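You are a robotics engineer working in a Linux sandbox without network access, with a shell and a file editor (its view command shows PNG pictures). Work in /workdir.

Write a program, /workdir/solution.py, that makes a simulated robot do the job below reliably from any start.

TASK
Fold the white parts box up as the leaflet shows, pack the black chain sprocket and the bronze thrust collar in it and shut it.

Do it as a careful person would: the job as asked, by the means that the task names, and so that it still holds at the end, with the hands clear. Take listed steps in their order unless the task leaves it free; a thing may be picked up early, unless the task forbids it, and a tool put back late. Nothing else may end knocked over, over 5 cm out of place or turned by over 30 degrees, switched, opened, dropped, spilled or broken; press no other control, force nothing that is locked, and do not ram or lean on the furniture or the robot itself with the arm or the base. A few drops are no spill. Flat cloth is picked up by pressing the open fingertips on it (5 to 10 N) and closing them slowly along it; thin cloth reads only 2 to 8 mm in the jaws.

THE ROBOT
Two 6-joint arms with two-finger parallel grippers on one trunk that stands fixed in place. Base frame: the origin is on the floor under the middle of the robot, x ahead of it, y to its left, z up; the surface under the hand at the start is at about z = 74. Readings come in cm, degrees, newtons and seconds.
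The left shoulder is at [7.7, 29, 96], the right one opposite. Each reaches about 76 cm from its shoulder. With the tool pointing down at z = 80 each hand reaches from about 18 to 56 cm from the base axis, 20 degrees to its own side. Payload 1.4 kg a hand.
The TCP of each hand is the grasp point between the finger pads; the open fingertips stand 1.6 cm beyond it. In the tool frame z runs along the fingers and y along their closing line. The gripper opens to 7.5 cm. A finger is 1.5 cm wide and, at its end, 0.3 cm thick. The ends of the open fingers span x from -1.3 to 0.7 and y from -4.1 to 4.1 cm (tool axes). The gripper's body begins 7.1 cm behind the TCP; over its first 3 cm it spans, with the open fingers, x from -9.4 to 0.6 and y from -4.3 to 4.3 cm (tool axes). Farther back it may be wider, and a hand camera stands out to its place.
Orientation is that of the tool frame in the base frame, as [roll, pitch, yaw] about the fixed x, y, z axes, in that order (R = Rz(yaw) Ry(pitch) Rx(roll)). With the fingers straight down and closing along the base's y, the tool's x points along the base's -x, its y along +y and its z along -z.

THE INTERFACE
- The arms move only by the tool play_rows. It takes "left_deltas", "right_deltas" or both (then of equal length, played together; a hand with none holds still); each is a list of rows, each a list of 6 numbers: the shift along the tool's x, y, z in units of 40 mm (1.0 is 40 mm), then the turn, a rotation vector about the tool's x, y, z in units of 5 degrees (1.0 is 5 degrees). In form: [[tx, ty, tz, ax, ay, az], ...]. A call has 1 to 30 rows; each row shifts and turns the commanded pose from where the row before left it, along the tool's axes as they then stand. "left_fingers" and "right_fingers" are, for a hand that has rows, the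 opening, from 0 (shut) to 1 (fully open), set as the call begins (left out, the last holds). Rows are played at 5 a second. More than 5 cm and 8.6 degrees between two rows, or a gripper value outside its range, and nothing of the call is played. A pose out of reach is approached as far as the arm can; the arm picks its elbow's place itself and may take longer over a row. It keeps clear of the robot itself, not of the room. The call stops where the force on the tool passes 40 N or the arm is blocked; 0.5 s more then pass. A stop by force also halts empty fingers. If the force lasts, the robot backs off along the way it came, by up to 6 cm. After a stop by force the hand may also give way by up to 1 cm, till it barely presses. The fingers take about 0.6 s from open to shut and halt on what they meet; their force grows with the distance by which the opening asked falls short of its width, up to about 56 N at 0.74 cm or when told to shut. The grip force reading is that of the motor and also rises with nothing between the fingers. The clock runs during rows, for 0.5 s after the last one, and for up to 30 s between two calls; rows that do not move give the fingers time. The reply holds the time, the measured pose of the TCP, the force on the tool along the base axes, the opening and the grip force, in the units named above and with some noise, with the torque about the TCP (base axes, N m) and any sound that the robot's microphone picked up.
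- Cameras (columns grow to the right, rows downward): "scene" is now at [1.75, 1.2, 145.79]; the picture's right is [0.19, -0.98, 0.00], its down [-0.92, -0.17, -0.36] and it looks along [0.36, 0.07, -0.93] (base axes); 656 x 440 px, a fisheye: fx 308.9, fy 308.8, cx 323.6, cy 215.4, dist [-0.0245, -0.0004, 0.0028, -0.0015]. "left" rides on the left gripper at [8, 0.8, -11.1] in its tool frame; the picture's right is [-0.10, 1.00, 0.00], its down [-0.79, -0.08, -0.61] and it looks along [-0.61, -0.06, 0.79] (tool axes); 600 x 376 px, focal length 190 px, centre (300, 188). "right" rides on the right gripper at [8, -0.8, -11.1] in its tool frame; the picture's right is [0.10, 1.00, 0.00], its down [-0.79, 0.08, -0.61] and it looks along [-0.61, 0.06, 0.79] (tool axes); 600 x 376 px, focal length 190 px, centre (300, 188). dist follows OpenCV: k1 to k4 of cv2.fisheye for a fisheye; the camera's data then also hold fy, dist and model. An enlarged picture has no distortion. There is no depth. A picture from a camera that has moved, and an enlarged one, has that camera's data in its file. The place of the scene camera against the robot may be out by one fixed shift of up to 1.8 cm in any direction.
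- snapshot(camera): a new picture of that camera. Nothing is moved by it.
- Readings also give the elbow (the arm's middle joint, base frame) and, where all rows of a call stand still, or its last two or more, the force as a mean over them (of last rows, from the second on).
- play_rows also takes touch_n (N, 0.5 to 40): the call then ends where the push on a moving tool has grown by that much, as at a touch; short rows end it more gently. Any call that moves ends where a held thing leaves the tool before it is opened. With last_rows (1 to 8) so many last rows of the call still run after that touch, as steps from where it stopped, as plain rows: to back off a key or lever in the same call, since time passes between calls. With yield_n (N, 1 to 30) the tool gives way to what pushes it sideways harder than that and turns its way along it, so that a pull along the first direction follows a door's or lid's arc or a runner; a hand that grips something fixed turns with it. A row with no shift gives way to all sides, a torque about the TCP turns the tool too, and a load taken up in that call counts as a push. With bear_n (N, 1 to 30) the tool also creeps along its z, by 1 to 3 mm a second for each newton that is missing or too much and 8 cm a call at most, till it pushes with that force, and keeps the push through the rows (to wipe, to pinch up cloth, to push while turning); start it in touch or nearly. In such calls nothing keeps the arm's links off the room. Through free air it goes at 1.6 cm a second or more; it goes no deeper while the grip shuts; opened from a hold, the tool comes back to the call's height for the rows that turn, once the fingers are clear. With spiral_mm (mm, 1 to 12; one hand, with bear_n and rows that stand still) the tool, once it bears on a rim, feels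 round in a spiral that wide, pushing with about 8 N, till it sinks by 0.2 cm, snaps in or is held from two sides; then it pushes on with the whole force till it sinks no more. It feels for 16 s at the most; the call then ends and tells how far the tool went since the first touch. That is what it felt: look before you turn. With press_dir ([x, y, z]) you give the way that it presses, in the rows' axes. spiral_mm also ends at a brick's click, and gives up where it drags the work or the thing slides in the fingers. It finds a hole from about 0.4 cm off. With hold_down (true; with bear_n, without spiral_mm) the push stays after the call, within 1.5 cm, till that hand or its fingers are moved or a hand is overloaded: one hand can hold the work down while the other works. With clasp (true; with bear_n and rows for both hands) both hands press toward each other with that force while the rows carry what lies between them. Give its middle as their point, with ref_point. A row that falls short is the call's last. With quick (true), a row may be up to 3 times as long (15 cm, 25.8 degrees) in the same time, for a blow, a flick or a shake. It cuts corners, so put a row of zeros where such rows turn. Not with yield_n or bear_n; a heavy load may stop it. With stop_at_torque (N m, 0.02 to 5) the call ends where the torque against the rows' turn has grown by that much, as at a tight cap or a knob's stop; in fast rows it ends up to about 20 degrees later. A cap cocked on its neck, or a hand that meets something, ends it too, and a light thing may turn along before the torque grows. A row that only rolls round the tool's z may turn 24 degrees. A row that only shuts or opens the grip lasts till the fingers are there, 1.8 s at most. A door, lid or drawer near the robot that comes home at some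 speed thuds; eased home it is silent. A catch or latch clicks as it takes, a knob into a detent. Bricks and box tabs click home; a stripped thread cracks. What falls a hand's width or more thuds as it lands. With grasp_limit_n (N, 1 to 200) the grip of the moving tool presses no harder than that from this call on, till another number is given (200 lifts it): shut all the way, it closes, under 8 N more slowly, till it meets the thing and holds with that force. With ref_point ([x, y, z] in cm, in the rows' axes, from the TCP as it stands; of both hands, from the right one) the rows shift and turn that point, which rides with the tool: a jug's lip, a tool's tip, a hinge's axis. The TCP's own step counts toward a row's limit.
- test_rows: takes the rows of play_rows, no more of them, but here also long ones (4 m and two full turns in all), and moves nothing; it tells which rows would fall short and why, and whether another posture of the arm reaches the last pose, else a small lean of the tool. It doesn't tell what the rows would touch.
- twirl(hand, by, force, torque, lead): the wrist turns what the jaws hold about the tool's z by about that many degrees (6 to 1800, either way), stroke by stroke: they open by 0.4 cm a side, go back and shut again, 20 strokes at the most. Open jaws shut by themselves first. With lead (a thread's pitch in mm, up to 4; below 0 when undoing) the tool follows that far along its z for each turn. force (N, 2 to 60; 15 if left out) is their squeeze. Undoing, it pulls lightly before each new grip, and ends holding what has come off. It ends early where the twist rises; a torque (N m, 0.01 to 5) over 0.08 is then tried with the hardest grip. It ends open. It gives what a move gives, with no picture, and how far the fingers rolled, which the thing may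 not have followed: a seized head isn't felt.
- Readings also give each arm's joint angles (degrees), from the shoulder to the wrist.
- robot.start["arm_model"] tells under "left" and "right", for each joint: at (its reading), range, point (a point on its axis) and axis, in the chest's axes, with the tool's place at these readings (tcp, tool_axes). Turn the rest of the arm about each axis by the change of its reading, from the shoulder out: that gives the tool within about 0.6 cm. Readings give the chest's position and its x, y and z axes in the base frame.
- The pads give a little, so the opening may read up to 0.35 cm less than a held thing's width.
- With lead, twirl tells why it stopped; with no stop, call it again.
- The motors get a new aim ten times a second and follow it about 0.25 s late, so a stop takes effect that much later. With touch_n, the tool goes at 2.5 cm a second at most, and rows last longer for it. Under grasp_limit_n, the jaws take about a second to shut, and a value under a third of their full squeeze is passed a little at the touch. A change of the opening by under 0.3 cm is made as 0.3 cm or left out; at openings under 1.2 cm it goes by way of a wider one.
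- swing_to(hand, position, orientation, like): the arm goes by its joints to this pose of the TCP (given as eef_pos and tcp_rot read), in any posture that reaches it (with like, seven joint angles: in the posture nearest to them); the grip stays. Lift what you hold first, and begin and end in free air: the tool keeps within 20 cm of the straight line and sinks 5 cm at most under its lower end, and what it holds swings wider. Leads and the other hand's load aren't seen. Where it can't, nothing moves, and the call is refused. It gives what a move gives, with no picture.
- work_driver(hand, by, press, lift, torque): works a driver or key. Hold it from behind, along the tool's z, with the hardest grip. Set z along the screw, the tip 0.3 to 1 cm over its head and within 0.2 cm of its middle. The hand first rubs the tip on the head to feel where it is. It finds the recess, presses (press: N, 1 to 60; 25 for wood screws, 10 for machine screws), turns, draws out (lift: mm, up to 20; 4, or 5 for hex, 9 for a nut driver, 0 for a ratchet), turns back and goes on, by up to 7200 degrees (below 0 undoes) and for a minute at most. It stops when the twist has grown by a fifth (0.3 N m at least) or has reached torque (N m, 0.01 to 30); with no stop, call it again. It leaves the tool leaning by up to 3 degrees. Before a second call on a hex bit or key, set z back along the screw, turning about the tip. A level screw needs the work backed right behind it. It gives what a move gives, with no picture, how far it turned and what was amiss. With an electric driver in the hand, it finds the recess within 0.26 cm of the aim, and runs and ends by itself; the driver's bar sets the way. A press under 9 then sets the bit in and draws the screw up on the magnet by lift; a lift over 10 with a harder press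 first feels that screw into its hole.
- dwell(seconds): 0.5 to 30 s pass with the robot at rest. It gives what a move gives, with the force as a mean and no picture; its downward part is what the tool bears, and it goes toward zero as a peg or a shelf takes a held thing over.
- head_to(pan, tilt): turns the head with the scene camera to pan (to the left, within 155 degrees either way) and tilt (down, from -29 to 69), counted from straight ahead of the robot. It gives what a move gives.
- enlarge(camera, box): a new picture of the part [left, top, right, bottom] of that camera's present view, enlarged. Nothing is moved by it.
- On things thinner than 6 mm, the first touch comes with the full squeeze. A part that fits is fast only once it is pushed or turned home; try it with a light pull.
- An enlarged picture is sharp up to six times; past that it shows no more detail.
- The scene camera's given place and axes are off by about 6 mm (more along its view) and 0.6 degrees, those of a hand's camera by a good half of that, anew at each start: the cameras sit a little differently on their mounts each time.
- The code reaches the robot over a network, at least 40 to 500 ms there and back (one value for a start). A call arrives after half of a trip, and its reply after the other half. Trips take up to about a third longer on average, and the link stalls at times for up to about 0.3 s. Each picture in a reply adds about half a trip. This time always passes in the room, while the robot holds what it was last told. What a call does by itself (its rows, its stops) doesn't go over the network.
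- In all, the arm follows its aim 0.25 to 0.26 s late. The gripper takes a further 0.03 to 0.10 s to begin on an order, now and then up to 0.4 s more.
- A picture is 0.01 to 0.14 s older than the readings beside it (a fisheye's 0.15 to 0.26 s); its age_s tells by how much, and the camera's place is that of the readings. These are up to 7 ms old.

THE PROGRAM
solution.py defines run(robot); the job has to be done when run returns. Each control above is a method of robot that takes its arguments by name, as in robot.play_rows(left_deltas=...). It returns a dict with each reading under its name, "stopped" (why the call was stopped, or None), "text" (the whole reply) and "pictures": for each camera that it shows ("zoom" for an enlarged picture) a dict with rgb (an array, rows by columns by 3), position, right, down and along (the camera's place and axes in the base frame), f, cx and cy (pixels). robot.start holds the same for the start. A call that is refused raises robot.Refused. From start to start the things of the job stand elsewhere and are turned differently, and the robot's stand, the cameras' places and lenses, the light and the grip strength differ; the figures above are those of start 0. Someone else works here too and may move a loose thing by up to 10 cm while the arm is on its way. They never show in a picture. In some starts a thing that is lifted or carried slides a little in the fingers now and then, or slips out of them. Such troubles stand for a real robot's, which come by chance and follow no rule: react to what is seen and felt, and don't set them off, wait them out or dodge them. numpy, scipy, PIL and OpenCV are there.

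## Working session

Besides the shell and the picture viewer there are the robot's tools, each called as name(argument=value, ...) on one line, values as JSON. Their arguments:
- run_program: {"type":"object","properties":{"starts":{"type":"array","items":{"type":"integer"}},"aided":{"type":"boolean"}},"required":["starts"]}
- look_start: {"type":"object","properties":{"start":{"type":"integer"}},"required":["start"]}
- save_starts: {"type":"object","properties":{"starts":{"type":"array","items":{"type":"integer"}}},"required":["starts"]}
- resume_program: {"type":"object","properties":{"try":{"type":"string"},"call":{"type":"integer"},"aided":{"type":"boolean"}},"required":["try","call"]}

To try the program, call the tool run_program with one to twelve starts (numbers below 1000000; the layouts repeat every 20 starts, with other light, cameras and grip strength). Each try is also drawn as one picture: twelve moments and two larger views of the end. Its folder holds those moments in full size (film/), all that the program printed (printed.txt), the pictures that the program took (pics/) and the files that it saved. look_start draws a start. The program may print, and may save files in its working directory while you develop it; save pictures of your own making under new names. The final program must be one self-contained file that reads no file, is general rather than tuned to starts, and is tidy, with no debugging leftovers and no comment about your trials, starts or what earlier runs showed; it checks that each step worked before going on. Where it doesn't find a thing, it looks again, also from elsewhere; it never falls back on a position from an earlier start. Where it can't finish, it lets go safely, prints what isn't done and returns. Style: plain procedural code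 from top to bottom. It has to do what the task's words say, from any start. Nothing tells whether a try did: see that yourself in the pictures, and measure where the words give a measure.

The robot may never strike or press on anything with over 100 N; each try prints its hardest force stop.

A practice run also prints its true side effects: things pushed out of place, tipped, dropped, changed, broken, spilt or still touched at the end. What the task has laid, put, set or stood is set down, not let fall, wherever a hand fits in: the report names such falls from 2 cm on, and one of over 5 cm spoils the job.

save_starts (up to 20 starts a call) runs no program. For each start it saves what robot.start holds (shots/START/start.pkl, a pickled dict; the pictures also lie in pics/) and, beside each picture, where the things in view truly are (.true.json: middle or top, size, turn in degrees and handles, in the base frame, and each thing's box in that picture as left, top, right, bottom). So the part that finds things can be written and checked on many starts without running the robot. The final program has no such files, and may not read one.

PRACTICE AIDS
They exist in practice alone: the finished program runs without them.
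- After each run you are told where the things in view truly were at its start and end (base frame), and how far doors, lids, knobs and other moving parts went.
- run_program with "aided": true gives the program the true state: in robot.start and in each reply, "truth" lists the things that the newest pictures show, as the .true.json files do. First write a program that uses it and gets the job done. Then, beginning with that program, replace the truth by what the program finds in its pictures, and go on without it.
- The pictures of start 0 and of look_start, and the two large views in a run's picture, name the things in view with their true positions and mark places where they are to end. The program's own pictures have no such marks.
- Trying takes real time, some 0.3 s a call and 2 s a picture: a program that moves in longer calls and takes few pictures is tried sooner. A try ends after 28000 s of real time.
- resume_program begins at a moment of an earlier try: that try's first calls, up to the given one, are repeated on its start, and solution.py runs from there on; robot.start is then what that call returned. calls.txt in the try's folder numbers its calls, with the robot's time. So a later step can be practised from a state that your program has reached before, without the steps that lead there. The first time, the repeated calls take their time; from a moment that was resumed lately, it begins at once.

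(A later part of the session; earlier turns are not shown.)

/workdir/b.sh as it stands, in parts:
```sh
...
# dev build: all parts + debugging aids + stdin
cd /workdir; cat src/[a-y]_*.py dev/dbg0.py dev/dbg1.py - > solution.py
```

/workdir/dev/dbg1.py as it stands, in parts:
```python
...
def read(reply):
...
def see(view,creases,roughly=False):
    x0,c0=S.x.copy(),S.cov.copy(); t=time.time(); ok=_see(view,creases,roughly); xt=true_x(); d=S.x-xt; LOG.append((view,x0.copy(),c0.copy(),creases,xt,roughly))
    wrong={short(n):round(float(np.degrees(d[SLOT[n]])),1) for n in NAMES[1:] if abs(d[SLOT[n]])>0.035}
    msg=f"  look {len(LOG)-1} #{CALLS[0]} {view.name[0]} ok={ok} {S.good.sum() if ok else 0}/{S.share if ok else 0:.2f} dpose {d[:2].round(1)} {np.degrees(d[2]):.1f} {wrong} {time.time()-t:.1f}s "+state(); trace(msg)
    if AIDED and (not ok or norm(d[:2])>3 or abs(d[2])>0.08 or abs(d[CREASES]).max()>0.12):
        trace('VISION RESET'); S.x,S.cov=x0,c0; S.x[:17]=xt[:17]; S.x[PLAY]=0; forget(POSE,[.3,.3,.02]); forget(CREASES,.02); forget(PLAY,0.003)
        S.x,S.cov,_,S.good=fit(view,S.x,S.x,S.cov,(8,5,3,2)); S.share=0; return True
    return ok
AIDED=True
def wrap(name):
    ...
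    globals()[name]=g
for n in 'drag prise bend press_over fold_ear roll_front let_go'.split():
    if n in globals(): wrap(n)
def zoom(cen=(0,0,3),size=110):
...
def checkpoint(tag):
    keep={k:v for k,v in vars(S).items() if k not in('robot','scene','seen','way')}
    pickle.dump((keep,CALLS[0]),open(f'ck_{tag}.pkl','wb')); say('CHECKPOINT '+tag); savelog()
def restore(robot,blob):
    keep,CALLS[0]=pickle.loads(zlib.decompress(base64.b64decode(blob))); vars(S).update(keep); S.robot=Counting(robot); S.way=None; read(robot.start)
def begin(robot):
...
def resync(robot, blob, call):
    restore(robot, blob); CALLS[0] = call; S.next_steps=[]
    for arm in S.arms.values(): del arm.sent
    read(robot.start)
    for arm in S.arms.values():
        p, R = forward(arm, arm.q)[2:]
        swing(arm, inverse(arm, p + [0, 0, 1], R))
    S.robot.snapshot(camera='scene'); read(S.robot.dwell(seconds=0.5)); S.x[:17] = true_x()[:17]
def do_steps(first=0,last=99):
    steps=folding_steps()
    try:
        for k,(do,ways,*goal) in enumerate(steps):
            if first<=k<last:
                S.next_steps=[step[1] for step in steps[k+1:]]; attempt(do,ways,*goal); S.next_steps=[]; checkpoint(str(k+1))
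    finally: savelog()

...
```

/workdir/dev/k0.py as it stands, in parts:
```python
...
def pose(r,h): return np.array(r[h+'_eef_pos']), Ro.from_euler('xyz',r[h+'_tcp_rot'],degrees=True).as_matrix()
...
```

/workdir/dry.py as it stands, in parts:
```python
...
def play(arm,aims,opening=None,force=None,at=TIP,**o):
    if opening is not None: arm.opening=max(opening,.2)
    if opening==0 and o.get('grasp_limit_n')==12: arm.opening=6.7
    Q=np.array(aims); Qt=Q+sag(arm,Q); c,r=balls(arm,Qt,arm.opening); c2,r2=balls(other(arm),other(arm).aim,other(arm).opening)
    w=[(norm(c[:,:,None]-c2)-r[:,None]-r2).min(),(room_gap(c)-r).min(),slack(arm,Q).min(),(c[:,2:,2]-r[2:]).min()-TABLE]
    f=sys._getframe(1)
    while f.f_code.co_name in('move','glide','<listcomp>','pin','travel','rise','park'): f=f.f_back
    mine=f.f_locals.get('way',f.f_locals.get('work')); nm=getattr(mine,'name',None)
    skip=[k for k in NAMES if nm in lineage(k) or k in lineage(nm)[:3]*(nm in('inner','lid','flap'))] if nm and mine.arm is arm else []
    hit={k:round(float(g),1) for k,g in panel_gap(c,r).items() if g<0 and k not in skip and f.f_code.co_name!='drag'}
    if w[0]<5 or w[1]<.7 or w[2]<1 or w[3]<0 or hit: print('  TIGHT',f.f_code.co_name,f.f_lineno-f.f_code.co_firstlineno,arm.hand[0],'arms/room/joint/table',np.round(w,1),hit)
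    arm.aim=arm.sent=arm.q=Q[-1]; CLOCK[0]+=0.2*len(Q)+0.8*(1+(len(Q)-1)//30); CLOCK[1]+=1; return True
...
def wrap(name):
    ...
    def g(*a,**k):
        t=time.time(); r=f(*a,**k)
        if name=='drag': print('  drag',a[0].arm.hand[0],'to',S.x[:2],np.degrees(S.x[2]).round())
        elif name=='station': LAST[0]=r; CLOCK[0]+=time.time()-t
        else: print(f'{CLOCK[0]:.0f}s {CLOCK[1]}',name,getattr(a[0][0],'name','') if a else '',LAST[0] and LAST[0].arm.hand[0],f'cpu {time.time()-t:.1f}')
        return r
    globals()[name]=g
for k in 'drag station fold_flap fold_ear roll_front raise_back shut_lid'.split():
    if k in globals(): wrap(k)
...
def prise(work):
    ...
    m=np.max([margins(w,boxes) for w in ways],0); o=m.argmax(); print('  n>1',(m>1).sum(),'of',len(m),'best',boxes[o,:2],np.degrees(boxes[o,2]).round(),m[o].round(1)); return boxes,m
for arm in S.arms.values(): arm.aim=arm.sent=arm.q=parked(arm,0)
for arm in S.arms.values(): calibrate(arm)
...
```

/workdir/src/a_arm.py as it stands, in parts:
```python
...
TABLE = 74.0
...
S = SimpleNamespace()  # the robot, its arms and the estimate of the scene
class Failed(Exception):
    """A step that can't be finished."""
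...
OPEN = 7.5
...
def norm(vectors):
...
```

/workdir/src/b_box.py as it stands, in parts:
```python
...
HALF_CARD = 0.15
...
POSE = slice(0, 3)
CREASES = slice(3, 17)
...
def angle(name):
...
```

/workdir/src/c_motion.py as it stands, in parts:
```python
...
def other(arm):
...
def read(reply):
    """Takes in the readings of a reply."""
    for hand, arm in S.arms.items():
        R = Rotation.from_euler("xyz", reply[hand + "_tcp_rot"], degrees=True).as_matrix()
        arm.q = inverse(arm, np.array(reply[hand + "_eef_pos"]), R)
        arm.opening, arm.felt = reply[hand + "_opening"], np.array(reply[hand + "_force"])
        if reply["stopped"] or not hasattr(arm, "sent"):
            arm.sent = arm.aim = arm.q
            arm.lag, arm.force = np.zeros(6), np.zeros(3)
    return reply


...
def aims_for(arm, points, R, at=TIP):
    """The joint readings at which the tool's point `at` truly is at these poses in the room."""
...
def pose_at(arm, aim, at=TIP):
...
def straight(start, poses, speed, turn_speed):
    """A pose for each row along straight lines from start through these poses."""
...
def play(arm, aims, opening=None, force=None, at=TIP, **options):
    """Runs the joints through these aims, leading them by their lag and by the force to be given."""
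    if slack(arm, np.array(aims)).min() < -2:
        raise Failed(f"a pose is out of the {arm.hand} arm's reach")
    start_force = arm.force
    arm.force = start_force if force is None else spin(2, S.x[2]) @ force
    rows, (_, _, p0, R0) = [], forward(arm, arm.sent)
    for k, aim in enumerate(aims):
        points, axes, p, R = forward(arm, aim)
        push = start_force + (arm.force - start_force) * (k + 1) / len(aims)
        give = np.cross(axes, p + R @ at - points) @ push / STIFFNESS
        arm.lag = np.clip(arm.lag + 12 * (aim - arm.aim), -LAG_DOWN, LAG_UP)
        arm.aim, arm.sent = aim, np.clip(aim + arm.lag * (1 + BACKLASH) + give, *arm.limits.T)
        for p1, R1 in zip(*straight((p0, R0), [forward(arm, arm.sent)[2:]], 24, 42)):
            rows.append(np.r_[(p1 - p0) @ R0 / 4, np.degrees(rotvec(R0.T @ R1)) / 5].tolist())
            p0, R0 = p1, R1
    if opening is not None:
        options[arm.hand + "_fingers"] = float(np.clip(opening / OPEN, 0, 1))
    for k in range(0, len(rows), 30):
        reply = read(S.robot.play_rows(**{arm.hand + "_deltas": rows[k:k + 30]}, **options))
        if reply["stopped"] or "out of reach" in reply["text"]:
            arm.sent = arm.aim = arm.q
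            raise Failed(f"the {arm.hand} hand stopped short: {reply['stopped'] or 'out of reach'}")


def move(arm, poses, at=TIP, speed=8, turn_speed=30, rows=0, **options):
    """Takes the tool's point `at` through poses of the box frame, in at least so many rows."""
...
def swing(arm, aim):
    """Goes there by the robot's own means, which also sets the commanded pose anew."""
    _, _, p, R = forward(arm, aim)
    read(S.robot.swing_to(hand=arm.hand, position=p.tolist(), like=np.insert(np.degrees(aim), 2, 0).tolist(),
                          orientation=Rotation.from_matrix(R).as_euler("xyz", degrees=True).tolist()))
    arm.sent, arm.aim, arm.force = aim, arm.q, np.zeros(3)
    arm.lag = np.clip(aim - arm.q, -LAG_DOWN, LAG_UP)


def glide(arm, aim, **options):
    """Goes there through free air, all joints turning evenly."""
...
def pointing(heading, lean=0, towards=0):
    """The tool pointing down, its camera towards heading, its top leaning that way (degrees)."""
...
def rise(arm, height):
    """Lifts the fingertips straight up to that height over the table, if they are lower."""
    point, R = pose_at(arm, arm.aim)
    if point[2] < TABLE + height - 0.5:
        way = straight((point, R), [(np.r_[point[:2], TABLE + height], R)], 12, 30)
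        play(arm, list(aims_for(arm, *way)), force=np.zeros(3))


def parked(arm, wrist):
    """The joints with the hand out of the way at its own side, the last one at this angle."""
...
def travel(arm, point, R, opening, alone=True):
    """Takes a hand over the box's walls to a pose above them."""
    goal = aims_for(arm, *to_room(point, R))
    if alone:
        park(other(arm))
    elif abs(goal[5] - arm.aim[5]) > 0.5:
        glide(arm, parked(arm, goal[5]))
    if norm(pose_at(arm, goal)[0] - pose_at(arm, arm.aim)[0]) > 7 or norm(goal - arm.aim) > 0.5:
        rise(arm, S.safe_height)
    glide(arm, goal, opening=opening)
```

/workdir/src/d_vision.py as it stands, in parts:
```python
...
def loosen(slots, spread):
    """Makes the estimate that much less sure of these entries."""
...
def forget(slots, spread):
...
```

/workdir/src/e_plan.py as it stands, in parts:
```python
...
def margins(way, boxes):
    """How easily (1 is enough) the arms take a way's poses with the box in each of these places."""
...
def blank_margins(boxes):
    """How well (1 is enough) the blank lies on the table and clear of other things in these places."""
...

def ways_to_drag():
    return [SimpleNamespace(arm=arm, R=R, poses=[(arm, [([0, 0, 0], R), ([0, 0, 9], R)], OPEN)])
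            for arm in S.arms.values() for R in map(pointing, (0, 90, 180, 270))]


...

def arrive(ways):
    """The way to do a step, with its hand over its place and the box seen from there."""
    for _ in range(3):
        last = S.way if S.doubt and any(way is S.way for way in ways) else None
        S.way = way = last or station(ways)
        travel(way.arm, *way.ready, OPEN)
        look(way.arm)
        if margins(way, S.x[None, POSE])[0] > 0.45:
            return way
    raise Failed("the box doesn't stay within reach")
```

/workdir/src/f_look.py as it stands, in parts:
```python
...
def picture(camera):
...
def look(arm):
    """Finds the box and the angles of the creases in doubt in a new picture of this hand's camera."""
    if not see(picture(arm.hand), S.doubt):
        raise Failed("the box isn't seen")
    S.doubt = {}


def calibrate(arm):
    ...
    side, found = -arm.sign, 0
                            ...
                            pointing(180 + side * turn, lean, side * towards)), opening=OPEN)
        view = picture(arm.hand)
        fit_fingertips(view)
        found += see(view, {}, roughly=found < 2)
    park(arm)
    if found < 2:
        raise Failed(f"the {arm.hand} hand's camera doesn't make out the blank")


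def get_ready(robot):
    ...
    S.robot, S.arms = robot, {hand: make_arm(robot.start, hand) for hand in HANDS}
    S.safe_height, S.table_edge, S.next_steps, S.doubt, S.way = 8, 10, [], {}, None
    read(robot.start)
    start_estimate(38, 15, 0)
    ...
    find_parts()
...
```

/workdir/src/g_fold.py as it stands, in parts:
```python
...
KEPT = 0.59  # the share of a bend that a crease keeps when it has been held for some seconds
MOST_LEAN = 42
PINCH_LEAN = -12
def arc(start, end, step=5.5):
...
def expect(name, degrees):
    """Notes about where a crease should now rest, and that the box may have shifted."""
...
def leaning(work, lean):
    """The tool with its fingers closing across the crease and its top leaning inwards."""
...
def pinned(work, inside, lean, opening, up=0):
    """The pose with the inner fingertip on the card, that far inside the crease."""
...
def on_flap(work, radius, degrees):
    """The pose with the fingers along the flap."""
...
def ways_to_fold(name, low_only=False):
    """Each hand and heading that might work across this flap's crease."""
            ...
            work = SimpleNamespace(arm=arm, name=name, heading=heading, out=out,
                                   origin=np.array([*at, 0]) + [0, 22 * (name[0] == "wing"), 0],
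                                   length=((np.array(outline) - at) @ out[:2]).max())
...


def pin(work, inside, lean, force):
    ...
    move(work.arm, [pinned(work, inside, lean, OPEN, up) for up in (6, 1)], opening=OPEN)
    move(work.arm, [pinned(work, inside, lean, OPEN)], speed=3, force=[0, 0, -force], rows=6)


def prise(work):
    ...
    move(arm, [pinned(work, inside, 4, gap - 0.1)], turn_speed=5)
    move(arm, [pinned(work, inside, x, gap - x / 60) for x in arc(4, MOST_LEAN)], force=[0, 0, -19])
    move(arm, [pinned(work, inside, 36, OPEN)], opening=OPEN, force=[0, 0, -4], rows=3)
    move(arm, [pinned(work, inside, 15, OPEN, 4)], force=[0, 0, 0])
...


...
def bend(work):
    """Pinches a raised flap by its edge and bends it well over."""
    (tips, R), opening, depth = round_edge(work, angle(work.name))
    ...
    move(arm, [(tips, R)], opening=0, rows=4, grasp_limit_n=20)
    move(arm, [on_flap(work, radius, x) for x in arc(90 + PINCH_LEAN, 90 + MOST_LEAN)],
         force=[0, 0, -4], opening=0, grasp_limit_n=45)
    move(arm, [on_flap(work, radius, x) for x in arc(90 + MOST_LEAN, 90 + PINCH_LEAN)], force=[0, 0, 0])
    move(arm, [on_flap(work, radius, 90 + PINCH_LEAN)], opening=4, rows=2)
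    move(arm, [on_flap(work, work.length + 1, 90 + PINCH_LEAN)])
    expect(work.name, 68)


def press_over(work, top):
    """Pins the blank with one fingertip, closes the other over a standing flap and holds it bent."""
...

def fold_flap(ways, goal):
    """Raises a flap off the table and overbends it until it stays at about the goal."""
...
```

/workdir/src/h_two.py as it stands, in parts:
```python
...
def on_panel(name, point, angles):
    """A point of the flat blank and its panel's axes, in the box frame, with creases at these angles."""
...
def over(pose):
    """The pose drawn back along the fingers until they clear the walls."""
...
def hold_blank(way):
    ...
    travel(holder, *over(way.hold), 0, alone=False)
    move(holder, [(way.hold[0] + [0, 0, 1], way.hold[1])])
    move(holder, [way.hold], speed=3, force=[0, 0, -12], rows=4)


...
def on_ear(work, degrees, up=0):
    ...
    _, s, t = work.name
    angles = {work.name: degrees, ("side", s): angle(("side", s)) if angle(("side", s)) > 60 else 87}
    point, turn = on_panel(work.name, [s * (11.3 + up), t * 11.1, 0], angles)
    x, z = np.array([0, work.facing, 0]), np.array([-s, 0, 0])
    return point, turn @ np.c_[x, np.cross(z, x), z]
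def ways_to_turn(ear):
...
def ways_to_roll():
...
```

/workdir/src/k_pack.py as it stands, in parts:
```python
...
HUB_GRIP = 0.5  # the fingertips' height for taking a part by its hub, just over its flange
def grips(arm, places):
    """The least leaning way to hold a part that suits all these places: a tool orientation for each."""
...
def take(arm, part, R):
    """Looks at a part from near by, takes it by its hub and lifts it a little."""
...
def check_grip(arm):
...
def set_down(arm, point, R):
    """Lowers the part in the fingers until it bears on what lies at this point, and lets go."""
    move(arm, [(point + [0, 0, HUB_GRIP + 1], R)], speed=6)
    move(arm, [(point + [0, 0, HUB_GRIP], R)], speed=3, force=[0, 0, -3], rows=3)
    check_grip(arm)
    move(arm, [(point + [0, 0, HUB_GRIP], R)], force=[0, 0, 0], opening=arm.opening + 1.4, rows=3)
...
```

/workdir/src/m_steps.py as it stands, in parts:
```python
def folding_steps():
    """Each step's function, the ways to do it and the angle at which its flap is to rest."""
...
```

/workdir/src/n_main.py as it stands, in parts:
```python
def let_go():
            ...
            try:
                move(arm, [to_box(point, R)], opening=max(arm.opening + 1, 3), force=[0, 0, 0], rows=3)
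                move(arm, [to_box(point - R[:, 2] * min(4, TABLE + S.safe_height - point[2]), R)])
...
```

```bash
cd /workdir && grep -h -B2 -A2 "blocked" runs/038_start*/trace.txt runs/037_start*/trace.txt | sed 's/  */ /g; s/\[ /[/g; s/ \]/]/g; s/\. / /g; s/\.\]/]/g' | cut -c1-190 | head -60; grep -h "prise\|bend\|press_over" runs/038_start18/trace.txt | sed 's/  */ /g; s/\[ /[/g; s/ \]/]/g; s/\. / /g; s/\.\]/]/g' | cut -c1-130 | head -50
```

```text
#75 prise:6 l [9.7 0 -0] d [0.7 0.1 0.2] F [1 -1 21] op 5.90 g 16 inner=18 B[38.2, 22.5, 74.1],7,0
#76 prise:9 l [10.1 0 0.5] d [-0 0.3 0] F [7 0 20] op 5.87 g 10 inner=18 s+=8 B[38.2, 22.5, 74.1],7,0
 >> stopped in row 9 (left hand): the arm was blocked; the commanded pose is now the measured one
#77 prise:10 l [9.5 0.1 2.3] d [0 0 0] F [1 1 0] op 4.79 g 0 STOP inner=18 s+=20 B[37.8, 22.5, 74.2],7,0
#78 let_go:6 l [9.5 0.1 2.3] d [0.3 -0.1 0.3] F [1 -1 0] op 5.80 g 0 inner=18 s+=20 B[37.8, 22.5, 74.1],7,0
--
#109 press_over:10 l [6 0 1.1] d [-0.4 0.4 0.2] F [3 1 15] op 5.54 g 0 inner=18 s+=101 B[37.2, 22.8, 74.1],5,0
#110 press_over:10 l [4.8 0 1.3] d [-0.6 0.5 -0] F [3 1 12] op 3.64 g 3 inner=18 s+=136 e+-=-4 e++=-4 B[37.2, 22.9, 74.1],5,0
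 >> stopped in row 30 (left hand): the arm was blocked (hand on something outside); the commanded pose is now the measured one
#111 press_over:10 l [5.8 0.2 1.7] d [0 0 0] F [1 0 2] op 2.02 g 1 STOP inner=18 s+=131 B[37.1, 22.9, 74.1],5,0
#112 let_go:6 l [5.8 0.2 1.7] d [0.1 -0 0.1] F [0 0 -1] op 3.02 g 0 inner=18 s+=120 B[37.0, 22.9, 74.1],5,0
--
#83 prise:6 l [9.8 0 -0.1] d [1 0.2 0.3] F [2 -0 20] op 5.62 g 3 inner=21 B[36.8, 23.3, 74.2],7,0
#84 prise:8 l [9.2 0 0.5] d [1 0.2 0.2] F [5 1 20] op 5.36 g 3 inner=21 s+=10 B[36.9, 23.3, 74.1],7,0
 >> stopped in row 22 (left hand): the arm was blocked (hand on something outside); the commanded pose is now the measured one
#85 prise:9 l [9.2 0.4 2.4] d [0 0 0] F [-0 1 4] op 5.29 g 0 STOP inner=21 s+=2 B[36.2, 23.3, 74.2],8,0
== 164 #85 failed inner=21 s+=2 B[36.2, 23.3, 74.2],8,0
#80 prise:6 l [-0 -15.7 -0] d [0.1 -0.8 0.3] F [-0 -2 28] op 6.35 g 8 B[35.5, 23.3, 74.2],-160,0
#81 prise:9 l [-0 -16 0.5] d [0 -0.5 0.2] F [4 -4 18] op 6.04 g 11 top=4 inner=4 B[35.5, 23.3, 74.2],-160,0
#82 prise:10 l [-0 -14.9 2.2] d [0.1 -0.4 -0] F [3 -5 20] op 5.35 g 8 top=11 inner=38 B[35.5, 23.3, 74.2],-160,0
#83 prise:11 l [-0 -15.9 2.5] d [0.1 -0.6 0.2] F [-2 -0 3] op 7.46 g 0 inner=13 B[35.5, 23.3, 74.2],-160,0
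#84 prise:12 l [-0 -16.5 5.3] d [-0 0 -0] F [-2 1 -2] op 7.50 g 0 inner=13 B[35.6, 23.0, 74.2],-160,0
== 144 #84 prise inner l inner=13 B[35.6, 23.0, 74.2],-160,0
#91 prise:6 l [9.7 0 0] d [0.8 -0.1 0.2] F [3 1 27] op 6.12 g 6 inner=13 B[35.5, 23.0, 74.1],-160,0
#92 prise:9 l [10 0 0.5] d [0.4 -0.1 0.1] F [6 1 25] op 5.85 g 7 inner=13 s+=7 B[35.4, 23.0, 74.1],-160,0
#93 prise:10 l [9.1 -0 2.1] d [0.5 -0 -0] F [7 -1 20] op 5.07 g 10 inner=13 s+=45 B[35.5, 23.0, 74.1],-160,0
#94 prise:11 l [10.1 -0 2.5] d [0.7 -0.1 0.2] F [-3 3 3] op 7.43 g 0 inner=13 s+=17 B[35.5, 23.0, 74.1],-160,0
#95 prise:12 l [10.7 0 5.3] d [-0.2 0.1 -0] F [-3 2 -1] op 7.47 g 0 inner=13 s+=17 B[35.8, 23.1, 74.2],-161,0
== 165 #95 prise s+ l inner=13 s+=17 B[35.8, 23.1, 74.2],-161,0
#98 bend:4 l [11.4 0 1.3] d [0.2 -0.4 -0.3] F [1 0 2] op 4.47 g 0 inner=13 s+=17 B[35.8, 23.1, 74.2],-161,0
#99 bend:5 l [11.4 0 1.3] d [0 -0.3 -0.3] F [3 2 6] op 2.31 g 17 inner=13 s+=16 B[35.8, 23.1, 74.1],-161,0
#100 bend:6 l [4.8 -0 3.3] d [-1.3 0.3 -1.5] F [6 -2 1] op 0.00 g 0 inner=13 s+=19 B[39.4, 23.8, 74.2],-160,0
#101 bend:8 l [8.5 0 4.4] d [-0.1 0 -0] F [-3 2 -1] op 0.00 g 0 inner=13 s+=19 B[39.4, 23.8, 74.2],-160,0
#102 bend:9 l [8.5 0 4.4] d [-0.2 -0 0] F [-2 4 -1] op 4.00 g 0 inner=13 s+=19 B[39.4, 23.8, 74.2],-160,0
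#103 bend:10 l [9 0 6.5] d [-0.1 -0 0.3] F [-0 -0 -3] op 4.00 g 0 inner=13 s+=19 B[39.4, 23.8, 74.2],-160,0
== 185 #103 bend s+ l inner=13 s+=19 B[39.4, 23.8, 74.2],-160,0
#106 bend:4 l [11.6 0 1.2] d [0.2 0 -0.2] F [0 0 1] op 4.00 g 0 inner=13 s+=19 B[39.4, 23.8, 74.2],-160,0
#107 bend:5 l [11.6 0 1.2] d [0.1 0 -0.3] F [4 1 7] op 2.32 g 17 inner=13 s+=16 B[39.2, 23.8, 74.1],-160,0
#108 bend:6 l [4.6 -0 3.5] d [-1.2 0.4 -1.5] F [6 -2 1] op 0.00 g 8 inner=13 s+=19 B[43.0, 24.9, 74.2],-159,0
#109 bend:8 l [8.6 0 4.6] d [-0 -0.2 -0] F [-3 2 -1] op 0.00 g 8 inner=13 s+=19 B[43.0, 24.9, 74.2],-159,0
#110 bend:9 l [8.6 0 4.6] d [-0.2 0 0] F [-3 2 -2] op 4.00 g 0 inner=13 s+=19 B[43.0, 24.9, 74.2],-159,0
#111 bend:10 l [9 0 6.5] d [-0.1 -0.1 0.2] F [-2 -1 -2] op 4.00 g 0 inner=13 s+=19 B[43.0, 24.9, 74.2],-159,0
== 206 #111 bend s+ l inner=13 s+=19 B[43.0, 24.9, 74.2],-159,0
#125 bend:4 l [11.6 0 1.2] d [0.1 -0.2 -0.2] F [1 0 2] op 4.00 g 0 top=2 inner=13 s+=19 B[39.4, 19.5, 74.2],-159,0
#126 bend:5 l [11.6 0 1.2] d [-0.1 -0.3 -0.2] F [2 -0 6] op 2.31 g 16 top=2 inner=13 s+=17 B[39.3, 19.5, 74.1],-159,0
#127 bend:6 l [4.6 -0 3.5] d [-0.9 -0.1 0.1] F [3 -2 5] op 0.20 g 55 top=2 inner=13 s+=130 B[40.3, 19.6, 74.2],-158,0
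#128 bend:8 l [8.6 0 4.6] d [-0.1 0 0.2] F [-2 3 -2] op 0.20 g 55 top=2 inner=13 s+=77 B[39.6, 19.3, 74.2],-158,0
#129 bend:9 l [8.6 0 4.6] d [-0.2 0.1 0.2] F [-2 3 0] op 4.00 g 0 top=2 inner=13 s+=67 B[39.7, 19.3, 74.2],-158,0
#130 bend:10 l [9 0 6.5] d [-0.1 -0.3 0] F [-1 -2 -2] op 4.00 g 0 top=2 inner=13 s+=67 B[39.7, 19.3, 74.2],-158,0
== 240 #130 bend s+ l top=2 inner=13 s+=67 B[39.7, 19.3, 74.2],-158,0
#135 press_over:10 l [5.9 0 1] d [-0.1 0 0] F [5 -1 17] op 5.48 g 0 top=2 inner=13 s+=89 B[39.7, 19.3, 74.1],-158,0
#136 press_over:10 l [4.8 -0 1.3] d [-0.1 0.1 -0] F [5 -2 17] op 3.60 g 0 top=2 inner=13 s+=121 B[39.7, 19.3, 74.1],-158,0
#137 press_over:10 l [4.3 -0 1] d [0.2 0.1 -0] F [6 -0 17] op 2.63 g 2 top=2 inner=13 s+=136 e+-=-2 e++=-2 B[39.7, 19.3, 74.1],-15
#138 press_over:10 l [4.8 -0 1.3] d [0.1 0.1 0] F [-3 1 14] op 3.56 g 0 top=2 inner=13 s+=118 B[39.7, 19.3, 74.1],-158,0
#139 press_over:10 l [6.7 0 0.9] d [0.3 -0 0.1] F [1 3 14] op 6.91 g 0 top=2 inner=13 s+=79 B[39.7, 19.3, 74.1],-158,0
#140 press_over:11 l [6.7 0 6.3] d [0 -0.2 -0.1] F [-3 2 -2] op 6.96 g 0 top=2 inner=13 s+=79 B[39.7, 19.3, 74.2],-158,0
== 262 #140 press_over s+ l 145.8 top=2 inner=13 s+=79 B[39.7, 19.3, 74.2],-158,0
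#145 press_over:10 l [5.9 0 1] d [-0.1 0.1 0] F [4 -1 18] op 5.44 g 0 top=2 inner=13 s+=90 B[39.7, 19.3, 74.1],-158,0
#146 press_over:10 l [4.8 -0 1.3] d [0 0.1 0] F [5 -1 17] op 3.79 g 0 top=2 inner=13 s+=119 B[39.7, 19.2, 74.1],-158,0
#147 press_over:10 l [4 -0 0.8] d [0.8 0.1 0] F [5 1 16] op 1.81 g 5 top=2 inner=13 s+=136 e+-=-4 e++=-4 B[40.2, 19.4, 74.1],-159,
#148 press_over:10 l [4.8 -0 1.3] d [0.7 0.1 0.1] F [-3 2 14] op 3.53 g 0 top=2 inner=13 s+=110 B[40.2, 19.4, 74.1],-159,0
#149 press_over:10 l [6.7 0 0.9] d [0.9 0 0.2] F [1 3 15] op 6.96 g 0 top=2 inner=13 s+=80 B[40.2, 19.4, 74.1],-159,0
#150 press_over:11 l [6.7 0 6.3] d [-0 -0.2 -0.1] F [-4 3 -1] op 7.03 g 0 top=2 inner=13 s+=80 B[40.3, 19.5, 74.2],-159,0
== 283 #150 press_over s+ l 160.4 top=2 inner=13 s+=80 B[40.3, 19.5, 74.2],-159,0
#155 press_over:10 l [5.9 0 1] d [-0.1 0.1 0] F [5 -1 18] op 5.48 g 0 top=2 inner=13 s+=90 B[40.3, 19.4, 74.1],-159,0
#156 press_over:10 l [4.8 -0 1.3] d [-0.1 0.1 -0.1] F [4 -3 17] op 3.56 g 0 top=2 inner=13 s+=123 B[40.3, 19.4, 74.1],-159,0
#157 press_over:10 l [3.6 -0 0.6] d [1.6 0.1 0.2] F [5 1 15] op 1.05 g 6 top=2 inner=13 s+=138 e+-=-5 e++=-5 B[40.8, 19.6, 74.1],-
```

```bash
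cd /workdir && cp -r src src_038 && python3 - <<'E'
def sub(p,*pairs):
    s=open(p).read()
    for a,b in zip(pairs[::2],pairs[1::2]):
        assert s.count(a)==1,(p,a,s.count(a)); s=s.replace(a,b)
    open(p,'w').write(s)
def between(p,a,b,new):
    s=open(p).read(); i=s.index(a); j=s.index(b,i) if b else len(s); open(p,'w').write(s[:i]+new+s[j:])
sub('src/c_motion.py','''        if reply["stopped"] or not hasattr(arm, "sent"):
            arm.sent = arm.aim = arm.q
            arm.lag, arm.force = np.zeros(6), np.zeros(3)
''','''        if reply["stopped"]:
            arm.sent, arm.adrift = arm.q, True
''','''        if reply["stopped"] or "out of reach" in reply["text"]:
            arm.sent = arm.aim = arm.q
            raise Failed(f"the {arm.hand} hand stopped short: {reply['stopped'] or 'out of reach'}")
''','''        S.heard += reply["text"]
        if reply["stopped"] or "out of reach" in reply["text"]:
            arm.sent = arm.q
            arrived = norm(pose_at(arm, arm.q)[0] - pose_at(arm, arm.aim)[0]) < 1.6
            if arrived and "blocked" in str(reply["stopped"]) and norm(start_force) + norm(arm.force) > 3:
                return  # a pressing hand counts as blocked
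            arm.aim, arm.force = arm.q, np.zeros(3)
            raise Failed(f"the {arm.hand} hand stopped short: {reply['stopped'] or 'out of reach'}")
''','''    arm.sent, arm.aim, arm.force = aim, arm.q, np.zeros(3)
''','''    arm.sent, arm.aim, arm.force, arm.adrift = aim, arm.q, np.zeros(3), False
''','''    glide(arm, goal, opening=opening)
''','''    glide(arm, goal, opening=opening)
    if arm.adrift:
        swing(arm, goal)


def touch_down(arm, pose, force, **options):
    """Comes down gently on this pose and presses with that force."""
    move(arm, [(pose[0] + [0, 0, 1], pose[1])], **options)
    move(arm, [pose], speed=1.5, force=[0, 0, -force], rows=6)
''')
sub('src/f_look.py','''    if not see(picture(arm.hand), S.doubt):
        raise Failed("the box isn't seen")
''','''    view = picture(arm.hand)
    if not see(view, S.doubt):
        loosen(POSE, [1.5, 1.5, 0.07])
        if not see(view, S.doubt):
            raise Failed("the box isn't seen")
''','S.next_steps, S.doubt, S.way = 8, 10, [], {}, None','S.next_steps, S.doubt, S.way, S.heard = 8, 10, [], {}, None, ""')
between('src/e_plan.py','def ways_to_drag','def arrive','''def walls_up():
    return [s for s in (-1, 1) if angle(("side", s)) > 60]


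def ways_to_shift():
    """Holds for moving the box: on a side wall or, while there is none, on its floor."""
    holds = [(np.array([s * 8, 0, 3.2]), pointing(heading)) for s in walls_up() for heading in (90, 270)]
    holds = holds or [(np.array([0, 0, 0.3]), pointing(heading)) for heading in (0, 90, 180, 270)]
    return [SimpleNamespace(arm=arm, hold=(point, R), ready=(np.r_[point[:2], 9], R),
                            poses=[(arm, [(point, R), (np.r_[point[:2], 9], R)], 6)])
            for arm in S.arms.values() for point, R in holds]


def drag(way, goal):
    """Slides the flat blank there under the open fingertips, which slip on it by about a sixth."""
    shift, press = np.r_[goal[:2] - S.x[:2], 0], 9
    touch_down(way.arm, way.hold, press)
    way.arm.force = 0.6 * press * shift / max(norm(shift), 3) - [0, 0, press]
    S.x[POSE] += 1.2 * shift
    move(way.arm, [way.hold])
    move(way.arm, [way.hold], force=[0, 0, -press], rows=2)
    move(way.arm, [(way.hold[0] + [0, 0, 0.3], way.hold[1])], force=[0, 0, 0], rows=2)
    S.x[POSE] -= 0.2 * shift
    forget(POSE, [2.2, 2.2, 0.1])


def carry(way, goal):
    """Slides and turns the box there by a side wall."""
    move(way.arm, [way.hold], opening=5)
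    move(way.arm, [way.hold], opening=0, rows=4, grasp_limit_n=45)
    if way.arm.opening > 1:
        raise Failed("the side wall isn't in the fingers")
    S.x[POSE] = goal
    move(way.arm, [way.hold], turn_speed=20)
    move(way.arm, [way.hold], opening=4, rows=2)
    forget(POSE, [1.2, 1.2, 0.07])


def station(ways):
    """The best of these ways to do a step, after moving the box to where there is a good one."""
    for attempt in range(6):
        here = S.x[None, POSE]
        ease = [margins(way, here)[0] for way in ways]
        if min(max(ease), blank_margins(here)[0] + 1.5) > (1 if attempt < 2 else 0.5):
            return ways[np.argmax(ease)]
        yaws = S.x[2] + np.radians(np.arange(-48, 49, 8) if walls_up() else 0)
        boxes = np.stack(np.meshgrid(np.arange(26, 47, 1.5), np.arange(-12, 36, 3.0), yaws), -1).reshape(-1, 3)
        boxes = boxes[(blank_margins(boxes) > 0.7) & (blank_margins((boxes + here) / 2) > min(0, *blank_margins(here)))]
        holds = ways_to_shift()
        reach = np.array([np.minimum(margins(hold, boxes), margins(hold, here)) for hold in holds])
        suited = reach.max(0) > 0.7
        score = 100 * suited - 0.025 * norm(boxes[:, :2] - here[:, :2]) - abs(boxes[:, 2] - here[:, 2])
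        for step, weight in zip([ways] + S.next_steps, (1, 0.5, 0.5, 0.5, 0.5)):
            ease = np.max([margins(way, boxes[suited]) for way in step], 0)
            score[suited] += weight * np.clip(ease, -10 * (step is ways), 2.5)
            suited[suited] = ease > 1.5
        hold = holds[reach[:, score.argmax()].argmax()]
        travel(hold.arm, *hold.ready, OPEN)
        look(hold.arm)
        (carry if walls_up() else drag)(hold, boxes[score.argmax()])
        move(hold.arm, [hold.ready])
        look(hold.arm)
    raise Failed("the box can't be brought within reach")


''')
sub('src/g_fold.py','''    move(work.arm, [pinned(work, inside, lean, OPEN)], speed=3, force=[0, 0, -force], rows=6)
''','''    move(work.arm, [pinned(work, inside, lean, OPEN)], speed=2, force=[0, 0, -force], rows=6)
''','''    move(arm, [pinned(work, inside, x, gap - x / 60) for x in arc(4, MOST_LEAN)], force=[0, 0, -19])
''','''    poses = [pinned(work, inside, x, gap - x / 60) for x in arc(4, MOST_LEAN)]
    move(arm, poses, force=[0, 0, -19])
    move(arm, poses[-1:], force=[0, 0, -14], rows=HOLD_ROWS)
''','MOST_LEAN = 42','HOLD_ROWS = 22\nMOST_LEAN = 42',
'''    """Pinches a raised flap by its edge and bends it well over."""''','''    """Pinches a raised flap by its edge and bends it well over. Tells whether the fingers got hold of it."""''',
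'''    move(arm, [on_flap(work, radius, x) for x in arc(90 + PINCH_LEAN, 90 + MOST_LEAN)],
         force=[0, 0, -4], opening=0, grasp_limit_n=45)
''','''    if arm.opening > 1:
        move(arm, [(tips, R)], opening=opening, rows=2)
        move(arm, [(tips - (depth + 2) * R[:, 2], R)])
        return False
    move(arm, [on_flap(work, radius, x) for x in arc(90 + PINCH_LEAN, 90 + MOST_LEAN)],
         force=[0, 0, -4], opening=0, grasp_limit_n=45)
    move(arm, [on_flap(work, radius, 90 + MOST_LEAN)], rows=HOLD_ROWS)
''','    expect(work.name, 68)\n','    expect(work.name, KEPT * (90 + MOST_LEAN))\n    return True\n',
'''origin=np.array([*at, 0]) + [0, 22 * (name[0] == "wing"), 0],''','''origin=np.array([*at, 0]) + [0, 22 * (name[0] == "wing"), 0] + 2 * (name == "flap") * pointing(heading)[:, 0],''')
between('src/g_fold.py','def fold_flap',None,'''def fold_flap(ways, least):
    """Raises a flap off the table and overbends it until it stays at no less than this angle."""
    name, top, too_low = ways[0].name, None, 22
    for _ in range(12):
        work = arrive(ways)
        start = angle(name)
        if start > least:
            return
        S.doubt = {name: (0, 120)}
        if start < too_low:
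            prise(work)
        elif start < 56:
            too_low = too_low if bend(work) else start + 3
        else:
            top = min(top + (least + 5 - start) / KEPT if top else (least + 5) / KEPT, 172)
            press_over(work, top)
        S.doubt = {name: (0, angle(name) + 20)}
    raise Failed(f"the {name} won't stay up")
''')
sub('src/h_two.py','''    move(holder, [(way.hold[0] + [0, 0, 1], way.hold[1])])
    move(holder, [way.hold], speed=3, force=[0, 0, -12], rows=4)
''','''    touch_down(holder, way.hold, 12)
''','''    angles = {work.name: degrees, ("side", s): angle(("side", s)) if angle(("side", s)) > 60 else 87}
    point, turn = on_panel(work.name, [s * (11.3 + up), t * 11.1, 0], angles)
''','''    point, turn = on_panel(work.name, [s * (11.3 + up), t * 11.1, 0], {work.name: degrees, ("side", s): 82 + up})
''')
open('src/l_lid.py','w').write('''

# ---------------------------------------------------------------- shutting the lid

def lid_height():
    return on_panel("lid", [0, 27.49, 0], {})[0][2]


def by_flap(work, back, lid, flap, radius=2.6):
    """The pose with the fingers along the lid's flap."""
    point = on_panel("flap", [0, 27.49 + radius, 0], {"back": back, "lid": lid, "flap": flap})[0]
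    return point + 2 * pointing(work.heading)[:, 0], leaning(work, back + lid + flap - 90)


def ways_to_lift():
    ways = []
    for arm in S.arms.values():
        for heading in (0, 180):
            way = SimpleNamespace(arm=arm, name="back", heading=heading, out=np.array([0, 1.0, 0]))
            way.ready = np.array([0, 22, 17]), pointing(heading)
            way.poses = [(arm, [way.ready, by_flap(way, 0, 0, 98), by_flap(way, 31, 19, 85), by_flap(way, 18, 11, 98, 7)], 4)]
            ways.append(way)
    return ways


def lift_lid(ways):
    """Lifts the lid by its flap until it stays clear of the table."""
    S.safe_height = 16
    for _ in range(3):
        way = arrive(ways)
        if lid_height() > 5.5:
            return
        arm, flap = way.arm, angle("flap")
        start, top, rest = np.array([(angle("back"), angle("lid"), flap), (31, 19, 85), (18, 11, flap)])
        S.doubt = {"back": (0, 45), "lid": (0, 35)}
        move(arm, [by_flap(way, *start, radius) for radius in (7, 2.6)], opening=4)
        move(arm, [by_flap(way, *start)], opening=0, rows=4, grasp_limit_n=30)
        move(arm, [by_flap(way, *x) for x in np.linspace(start, top, 6)])
        move(arm, [by_flap(way, *top)], rows=HOLD_ROWS)
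        move(arm, [by_flap(way, *x) for x in np.linspace(top, rest, 3)])
        move(arm, [by_flap(way, *rest)], opening=4, rows=2)
        move(arm, [by_flap(way, *rest, 7)])
        expect("back", rest[0])
        expect("lid", rest[1])
    raise Failed("the lid won't stay up")


# The back wall's and the lid's angle, how far from its hinge the lid is pushed, and the tool's lean.
LID_PATH = ((20, 10, 12.5, -50), (32, 20, 12, -50), (46, 32, 10, -50), (58, 28, 6, -50), (70, 28, 4.5, -50),
            (90, 35, 4.5, -45), (90, 50, 4.5, -40), (90, 62, 6, -35), (90, 70, 7.5, -30))


def on_lid(work, back, lid, along, lean):
    """The pose with the shut fingertips on the lid's outer face."""
    point = on_panel("lid", [0, 13.14 + along, -HALF_CARD - 0.2], {"back": back, "lid": lid})[0]
    return point, leaning(work, lean)


def ways_to_shut():
    ways = []
    for arm in S.arms.values():
        for heading, second in ((0, 0), (0, 180), (180, 0), (180, 180)):
            way = SimpleNamespace(arm=arm, name="lid", heading=heading, out=np.array([0, 1.0, 0]))
            way.guide, way.ready = pointing(second, 40, -90), (np.array([0, 22, 17]), pointing(heading))
            way.entry = [([0, v, w], leaning(way, lean)) for v, w, lean in ((31, 16, -30), (30, 3, -50), (25.5, 3, -50))]
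            poses = [way.ready] + way.entry + [on_lid(way, *state) for state in LID_PATH[::2]]
            stop, push = ([0, -8.2, 3.5], way.guide), ([0, -6.5, 6.7], way.guide)
            way.poses = [(arm, poses, 0), (other(arm), [over(stop)] + [stop] * (len(poses) - 2) + [push], 0)]
            ways.append(way)
    return ways


def shut_lid(ways):
    """Pushes the back wall up and the lid over; the other hand stops the box and tucks the flap in."""
    way = arrive(ways)
    arm, guide, R = way.arm, other(way.arm), way.guide
    travel(guide, [0, -12, 8], R, 0, alone=False)
    move(guide, [([0, -10, 3.5], R), ([0, -8.2, 3.5], R)])
    S.doubt = {"back": (0, 92), "lid": (0, 92)}
    move(arm, way.entry, opening=0)
    for state in LID_PATH:
        move(arm, [on_lid(way, *state)], speed=6)
    move(arm, [on_lid(way, 90, 74, 7.5, -30)], speed=2, force=[0, 0, -8], rows=4)
    zoom()
    move(guide, [([0, -10.5, 3.5], R), ([0, -10.5, 6.7], R)])
    move(guide, [([0, -5.8, 6.7], R)], speed=3, rows=10)
    zoom()
    move(guide, [([0, -12, 8], R)])
    move(arm, [on_lid(way, 90, 90, 7.5, -30)], speed=2, force=[0, 0, -15], rows=30)
    zoom()
    checkpoint('pressed')
    move(arm, [on_lid(way, 90, 78, 7.5, -30)], speed=2, force=[0, 0, 0], rows=6)
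    move(arm, [on_lid(way, 90, 50, 7.5, -30)], speed=3, rows=6)
    zoom()
''')
sub('src/k_pack.py','''    move(arm, [(point + [0, 0, HUB_GRIP + 1], R)], speed=6)
    move(arm, [(point + [0, 0, HUB_GRIP], R)], speed=3, force=[0, 0, -3], rows=3)
''','''    touch_down(arm, (point + [0, 0, HUB_GRIP], R), 3, speed=6)
''')
open('src/k_pack.py','a').write('''

def ways_to_pack():
    """The two parts side by side on the floor, set in with the fingers closing across the box."""
    ways = []
    for R in map(pointing, (90, 270)):
        spots = [np.array([u, 0, 2 * HALF_CARD]) + R[:, 0] for u in (-3.2, 3.2)]
        poses = [(spot + [0, 0, up], R) for spot in spots for up in (HUB_GRIP, 9)]
        ways.append(SimpleNamespace(arm=S.arms["right"], spots=spots, R=R, ready=(np.array([0, 0, 10]), R),
                                    poses=[(S.arms["right"], poses, 4.5)]))
    return ways


def pack(ways):
    """Sets the parts into the box."""
    for k, part in enumerate(S.parts):
        if not part.packed:
            way = arrive(ways)
            arm, R = way.arm, grips(way.arm, [part.place])[0]
            take(arm, part, R)
            rise(arm, 7.5)
            move(arm, [(way.spots[k] + [0, 0, 7.2], way.R)], speed=14, turn_speed=40)
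            check_grip(arm)
            set_down(arm, way.spots[k], way.R)
            part.packed = True
''')
open('src/m_steps.py','w').write('''

def list_steps():
    """Each step's function, the ways to do it and the angle at which its flap is to rest."""
    far = 1 if np.cos(S.x[2]) > 0 else -1
    steps = [(fold_flap, ways_to_fold("inner", low_only=True), 15)]
    steps += [(fold_flap, ways_to_fold(("side", s)), 74) for s in (far, -far)]
    steps += [(fold_ear, ways_to_turn(("ear", s, t)), 85) for t in (-1, 1) for s in (-far, far)]
    steps += [(roll_front, ways_to_roll())]
    steps += [(fold_flap, ways_to_fold(("wing", s)), 89) for s in (far, -far)]
    steps += [(fold_flap, ways_to_fold("flap"), 93)]
    return steps + [(pack, ways_to_pack()), (lift_lid, ways_to_lift()), (shut_lid, ways_to_shut())]
''')
sub('src/n_main.py','opening=max(arm.opening + 1, 3)','opening=arm.opening + 4')
sub('dev/dbg1.py',"steps=folding_steps()","steps=list_steps()","'drag prise bend press_over fold_ear roll_front let_go'","'drag carry prise bend press_over fold_ear roll_front let_go pack lift_lid shut_lid'",
"    for arm in S.arms.values(): del arm.sent\n","","if AIDED and (not ok or","if AIDED and (not ok and S.cov[0,0]>2.2 or ok and ","norm(d[:2])>3 or abs(d[2])>0.08 or abs(d[CREASES]).max()>0.12):","(norm(d[:2])>3 or abs(d[2])>0.08 or abs(d[CREASES]).max()>0.15)):",
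"S.x[:17]=xt[:17];","S.x[:17]=xt[:17]; S.x[:2]+=getattr(S,'off',0);","    return ok\n","    if ok: S.off=d[:2]\n    return ok\n",
"if k not in('robot','scene','seen','way')","if k not in('robot','scene','seen','way','heard','next_steps')","S.way=None; read(robot.start)","S.way=None; S.heard=''; S.next_steps=[]; read(robot.start)")
sub('dry.py',"if name=='drag': print('  drag',","if name in('drag','carry'): print(' ',name,","'drag station fold_flap fold_ear roll_front raise_back shut_lid'","'drag carry station fold_flap fold_ear roll_front pack lift_lid shut_lid'",
"for arm in S.arms.values(): arm.aim=arm.sent=arm.q=parked(arm,0)","def zoom(*a): pass\ncheckpoint=zoom\nfor arm in S.arms.values(): arm.aim=arm.sent=arm.q=parked(arm,0); arm.adrift=False; arm.force=np.zeros(3)","f.f_code.co_name!='drag'","f.f_code.co_name not in('drag','carry')","'pin','travel'","'pin','touch_down','travel'","nm in('inner','lid','flap')","nm in('inner','lid','flap','back')")
E
cat tmp/steps.py; sed -i 's/folding_steps/list_steps/' tmp/steps.py; python3 dry.py 0
```

```text
steps=folding_steps()
for k,(do,ways,*goal) in enumerate(steps):
    S.next_steps=[step[1] for step in steps[k+1:]]; do(ways,*goal)
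parts [[40.0, -21.0], [62.0, -8.0]] [[50.0, -33.0], [40.0, -33.0]] 70
102s 42 fold_flap inner l cpu 0.1
  drag l to [38. 24.] 6.0
169s 68 fold_flap ('side', 1) l cpu 0.2
215s 86 fold_flap ('side', -1) l cpu 0.1
  carry l to [35.  6.] 6.0
277s 108 fold_ear ('ear', -1, -1) r cpu 1.4
316s 122 fold_ear ('ear', 1, -1) r cpu 0.1
361s 138 fold_ear ('ear', -1, 1) l cpu 0.1
401s 152 fold_ear ('ear', 1, 1) l cpu 0.1
  TIGHT hold_blank 3 l arms/room/joint/table [12.1  4.7 49.   1.7] {('ear', 1, 1): -0.2}
  TIGHT roll_front 14 r arms/room/joint/table [30.5  9.  37.3  4.5] {('ear', 1, -1): -0.2}
445s 172 roll_front inner r cpu 0.1
518s 201 fold_flap ('wing', 1) l cpu 0.2
  carry l to [35.  6.] -2.0
601s 234 fold_flap ('wing', -1) l cpu 0.6
  TIGHT prise 13 l arms/room/joint/table [48.2  6.3 49.3  1. ] {('wing', 1): -0.7}
669s 261 fold_flap flap l cpu 0.1
724s 286 pack  r cpu 0.1
  TIGHT arrive 5 r arms/room/joint/table [ 18.4   8.7 -14.3  13.5] {}
  TIGHT arrive 5 r arms/room/joint/table [22.   9.6 -8.6 19.1] {}
753s 298 lift_lid back l cpu 0.1
802s 319 shut_lid lid l cpu 0.1
```

```bash
cd /workdir && python3 - <<'E'
exec(open('tmp/sub.py').read()) if False else None
open('tmp/sub.py','w').write('''def sub(p,*pairs):
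    s=open(p).read()
    for a,b in zip(pairs[::2],pairs[1::2]):
        assert s.count(a)==1,(p,a,s.count(a)); s=s.replace(a,b)
    open(p,'w').write(s)
def between(p,a,b,new):
    s=open(p).read(); i=s.index(a); j=s.index(b,i) if b else len(s); open(p,'w').write(s[:i]+new+s[j:])
''')
exec(open('tmp/sub.py').read())
sub('src/c_motion.py','''        way = straight((point, R), [(np.r_[point[:2], TABLE + height], R)], 12, 30)
        play(arm, list(aims_for(arm, *way)), force=np.zeros(3))
''','''        aims = aims_for(arm, *straight((point, R), [(np.r_[point[:2], TABLE + height], R)], 12, 30))
        play(arm, list(np.clip(aims, *(arm.limits + [0.03, -0.03]).T)), force=np.zeros(3))
''')
sub('src/g_fold.py','+ 2 * (name == "flap")','+ 3.2 * (name == "flap")')
sub('src/l_lid.py','''    S.safe_height = 16
    for _ in range(3):
        way = arrive(ways)
''','''    for _ in range(3):
        way = arrive(ways)
        S.safe_height = 16
''')
E
cat > tmp/all.sh <<'E'
#!/bin/bash
cd /workdir; seq ${1:-0} ${2:-19} | xargs -P2 -I{} sh -c 'python3 dry.py {} > tmp/dry_{}.txt 2>&1'
for n in $(seq ${1:-0} ${2:-19}); do echo "$n: drags $(grep -c ' drag ' tmp/dry_$n.txt) carries $(grep -c ' carry ' tmp/dry_$n.txt) | $(tail -1 tmp/dry_$n.txt)"; grep TIGHT tmp/dry_$n.txt | grep -v "hold_blank 3\|roll_front 14" | sort | uniq | head -4; done
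E
chmod +x tmp/all.sh; time tmp/all.sh
```

```text
0: drags 1 carries 2 | 801s 318 shut_lid lid l cpu 0.1
1: drags 1 carries 2 | 797s 318 shut_lid lid l cpu 0.1
2: drags 1 carries 2 | 791s 318 shut_lid lid l cpu 0.1
3: drags 1 carries 2 | 799s 320 shut_lid lid l cpu 0.1
4: drags 1 carries 3 | 808s 326 shut_lid lid l cpu 0.1
5: drags 0 carries 2 | 782s 311 shut_lid lid l cpu 0.1
6: drags 1 carries 3 | 810s 326 shut_lid lid l cpu 0.1
7: drags 1 carries 2 | 796s 320 shut_lid lid l cpu 0.1
8: drags 7 carries 0 | Failed: the box can't be brought within reach
9: drags 5 carries 3 | 841s 335 shut_lid lid l cpu 0.1
  TIGHT drag 6 l arms/room/joint/table [ 24.    6.6 -14.3   2.3] {}
  TIGHT drag 7 l arms/room/joint/table [ 24.    6.6 -14.3   2.3] {}
  TIGHT drag 8 l arms/room/joint/table [ 23.9   6.6 -14.3   2.6] {}
10: drags 0 carries 3 | 796s 317 shut_lid lid l cpu 0.1
11: drags 1 carries 2 | 804s 318 shut_lid lid l cpu 0.1
12: drags 1 carries 3 | 813s 323 shut_lid lid l cpu 0.1
13: drags 0 carries 3 | 807s 321 shut_lid lid l cpu 0.1
14: drags 1 carries 2 | 805s 319 shut_lid lid l cpu 0.1
15: drags 1 carries 2 | 788s 318 shut_lid lid l cpu 0.1
16: drags 1 carries 2 | 790s 318 shut_lid lid l cpu 0.1
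17: drags 1 carries 2 | 805s 317 shut_lid lid l cpu 0.1
18: drags 1 carries 3 | 804s 324 shut_lid lid r cpu 0.1
  TIGHT take 10 r arms/room/joint/table [53.6 12.  42.7  2.5] {'flap': -0.6, ('wing', -1): -0.2}
  TIGHT take 12 r arms/room/joint/table [53.6 12.  50.9  2.5] {('wing', -1): -0.1}
19: drags 1 carries 2 | 795s 318 shut_lid lid l cpu 0.1
real	0m46.557s
user	1m20.421s
sys	0m7.818s
```

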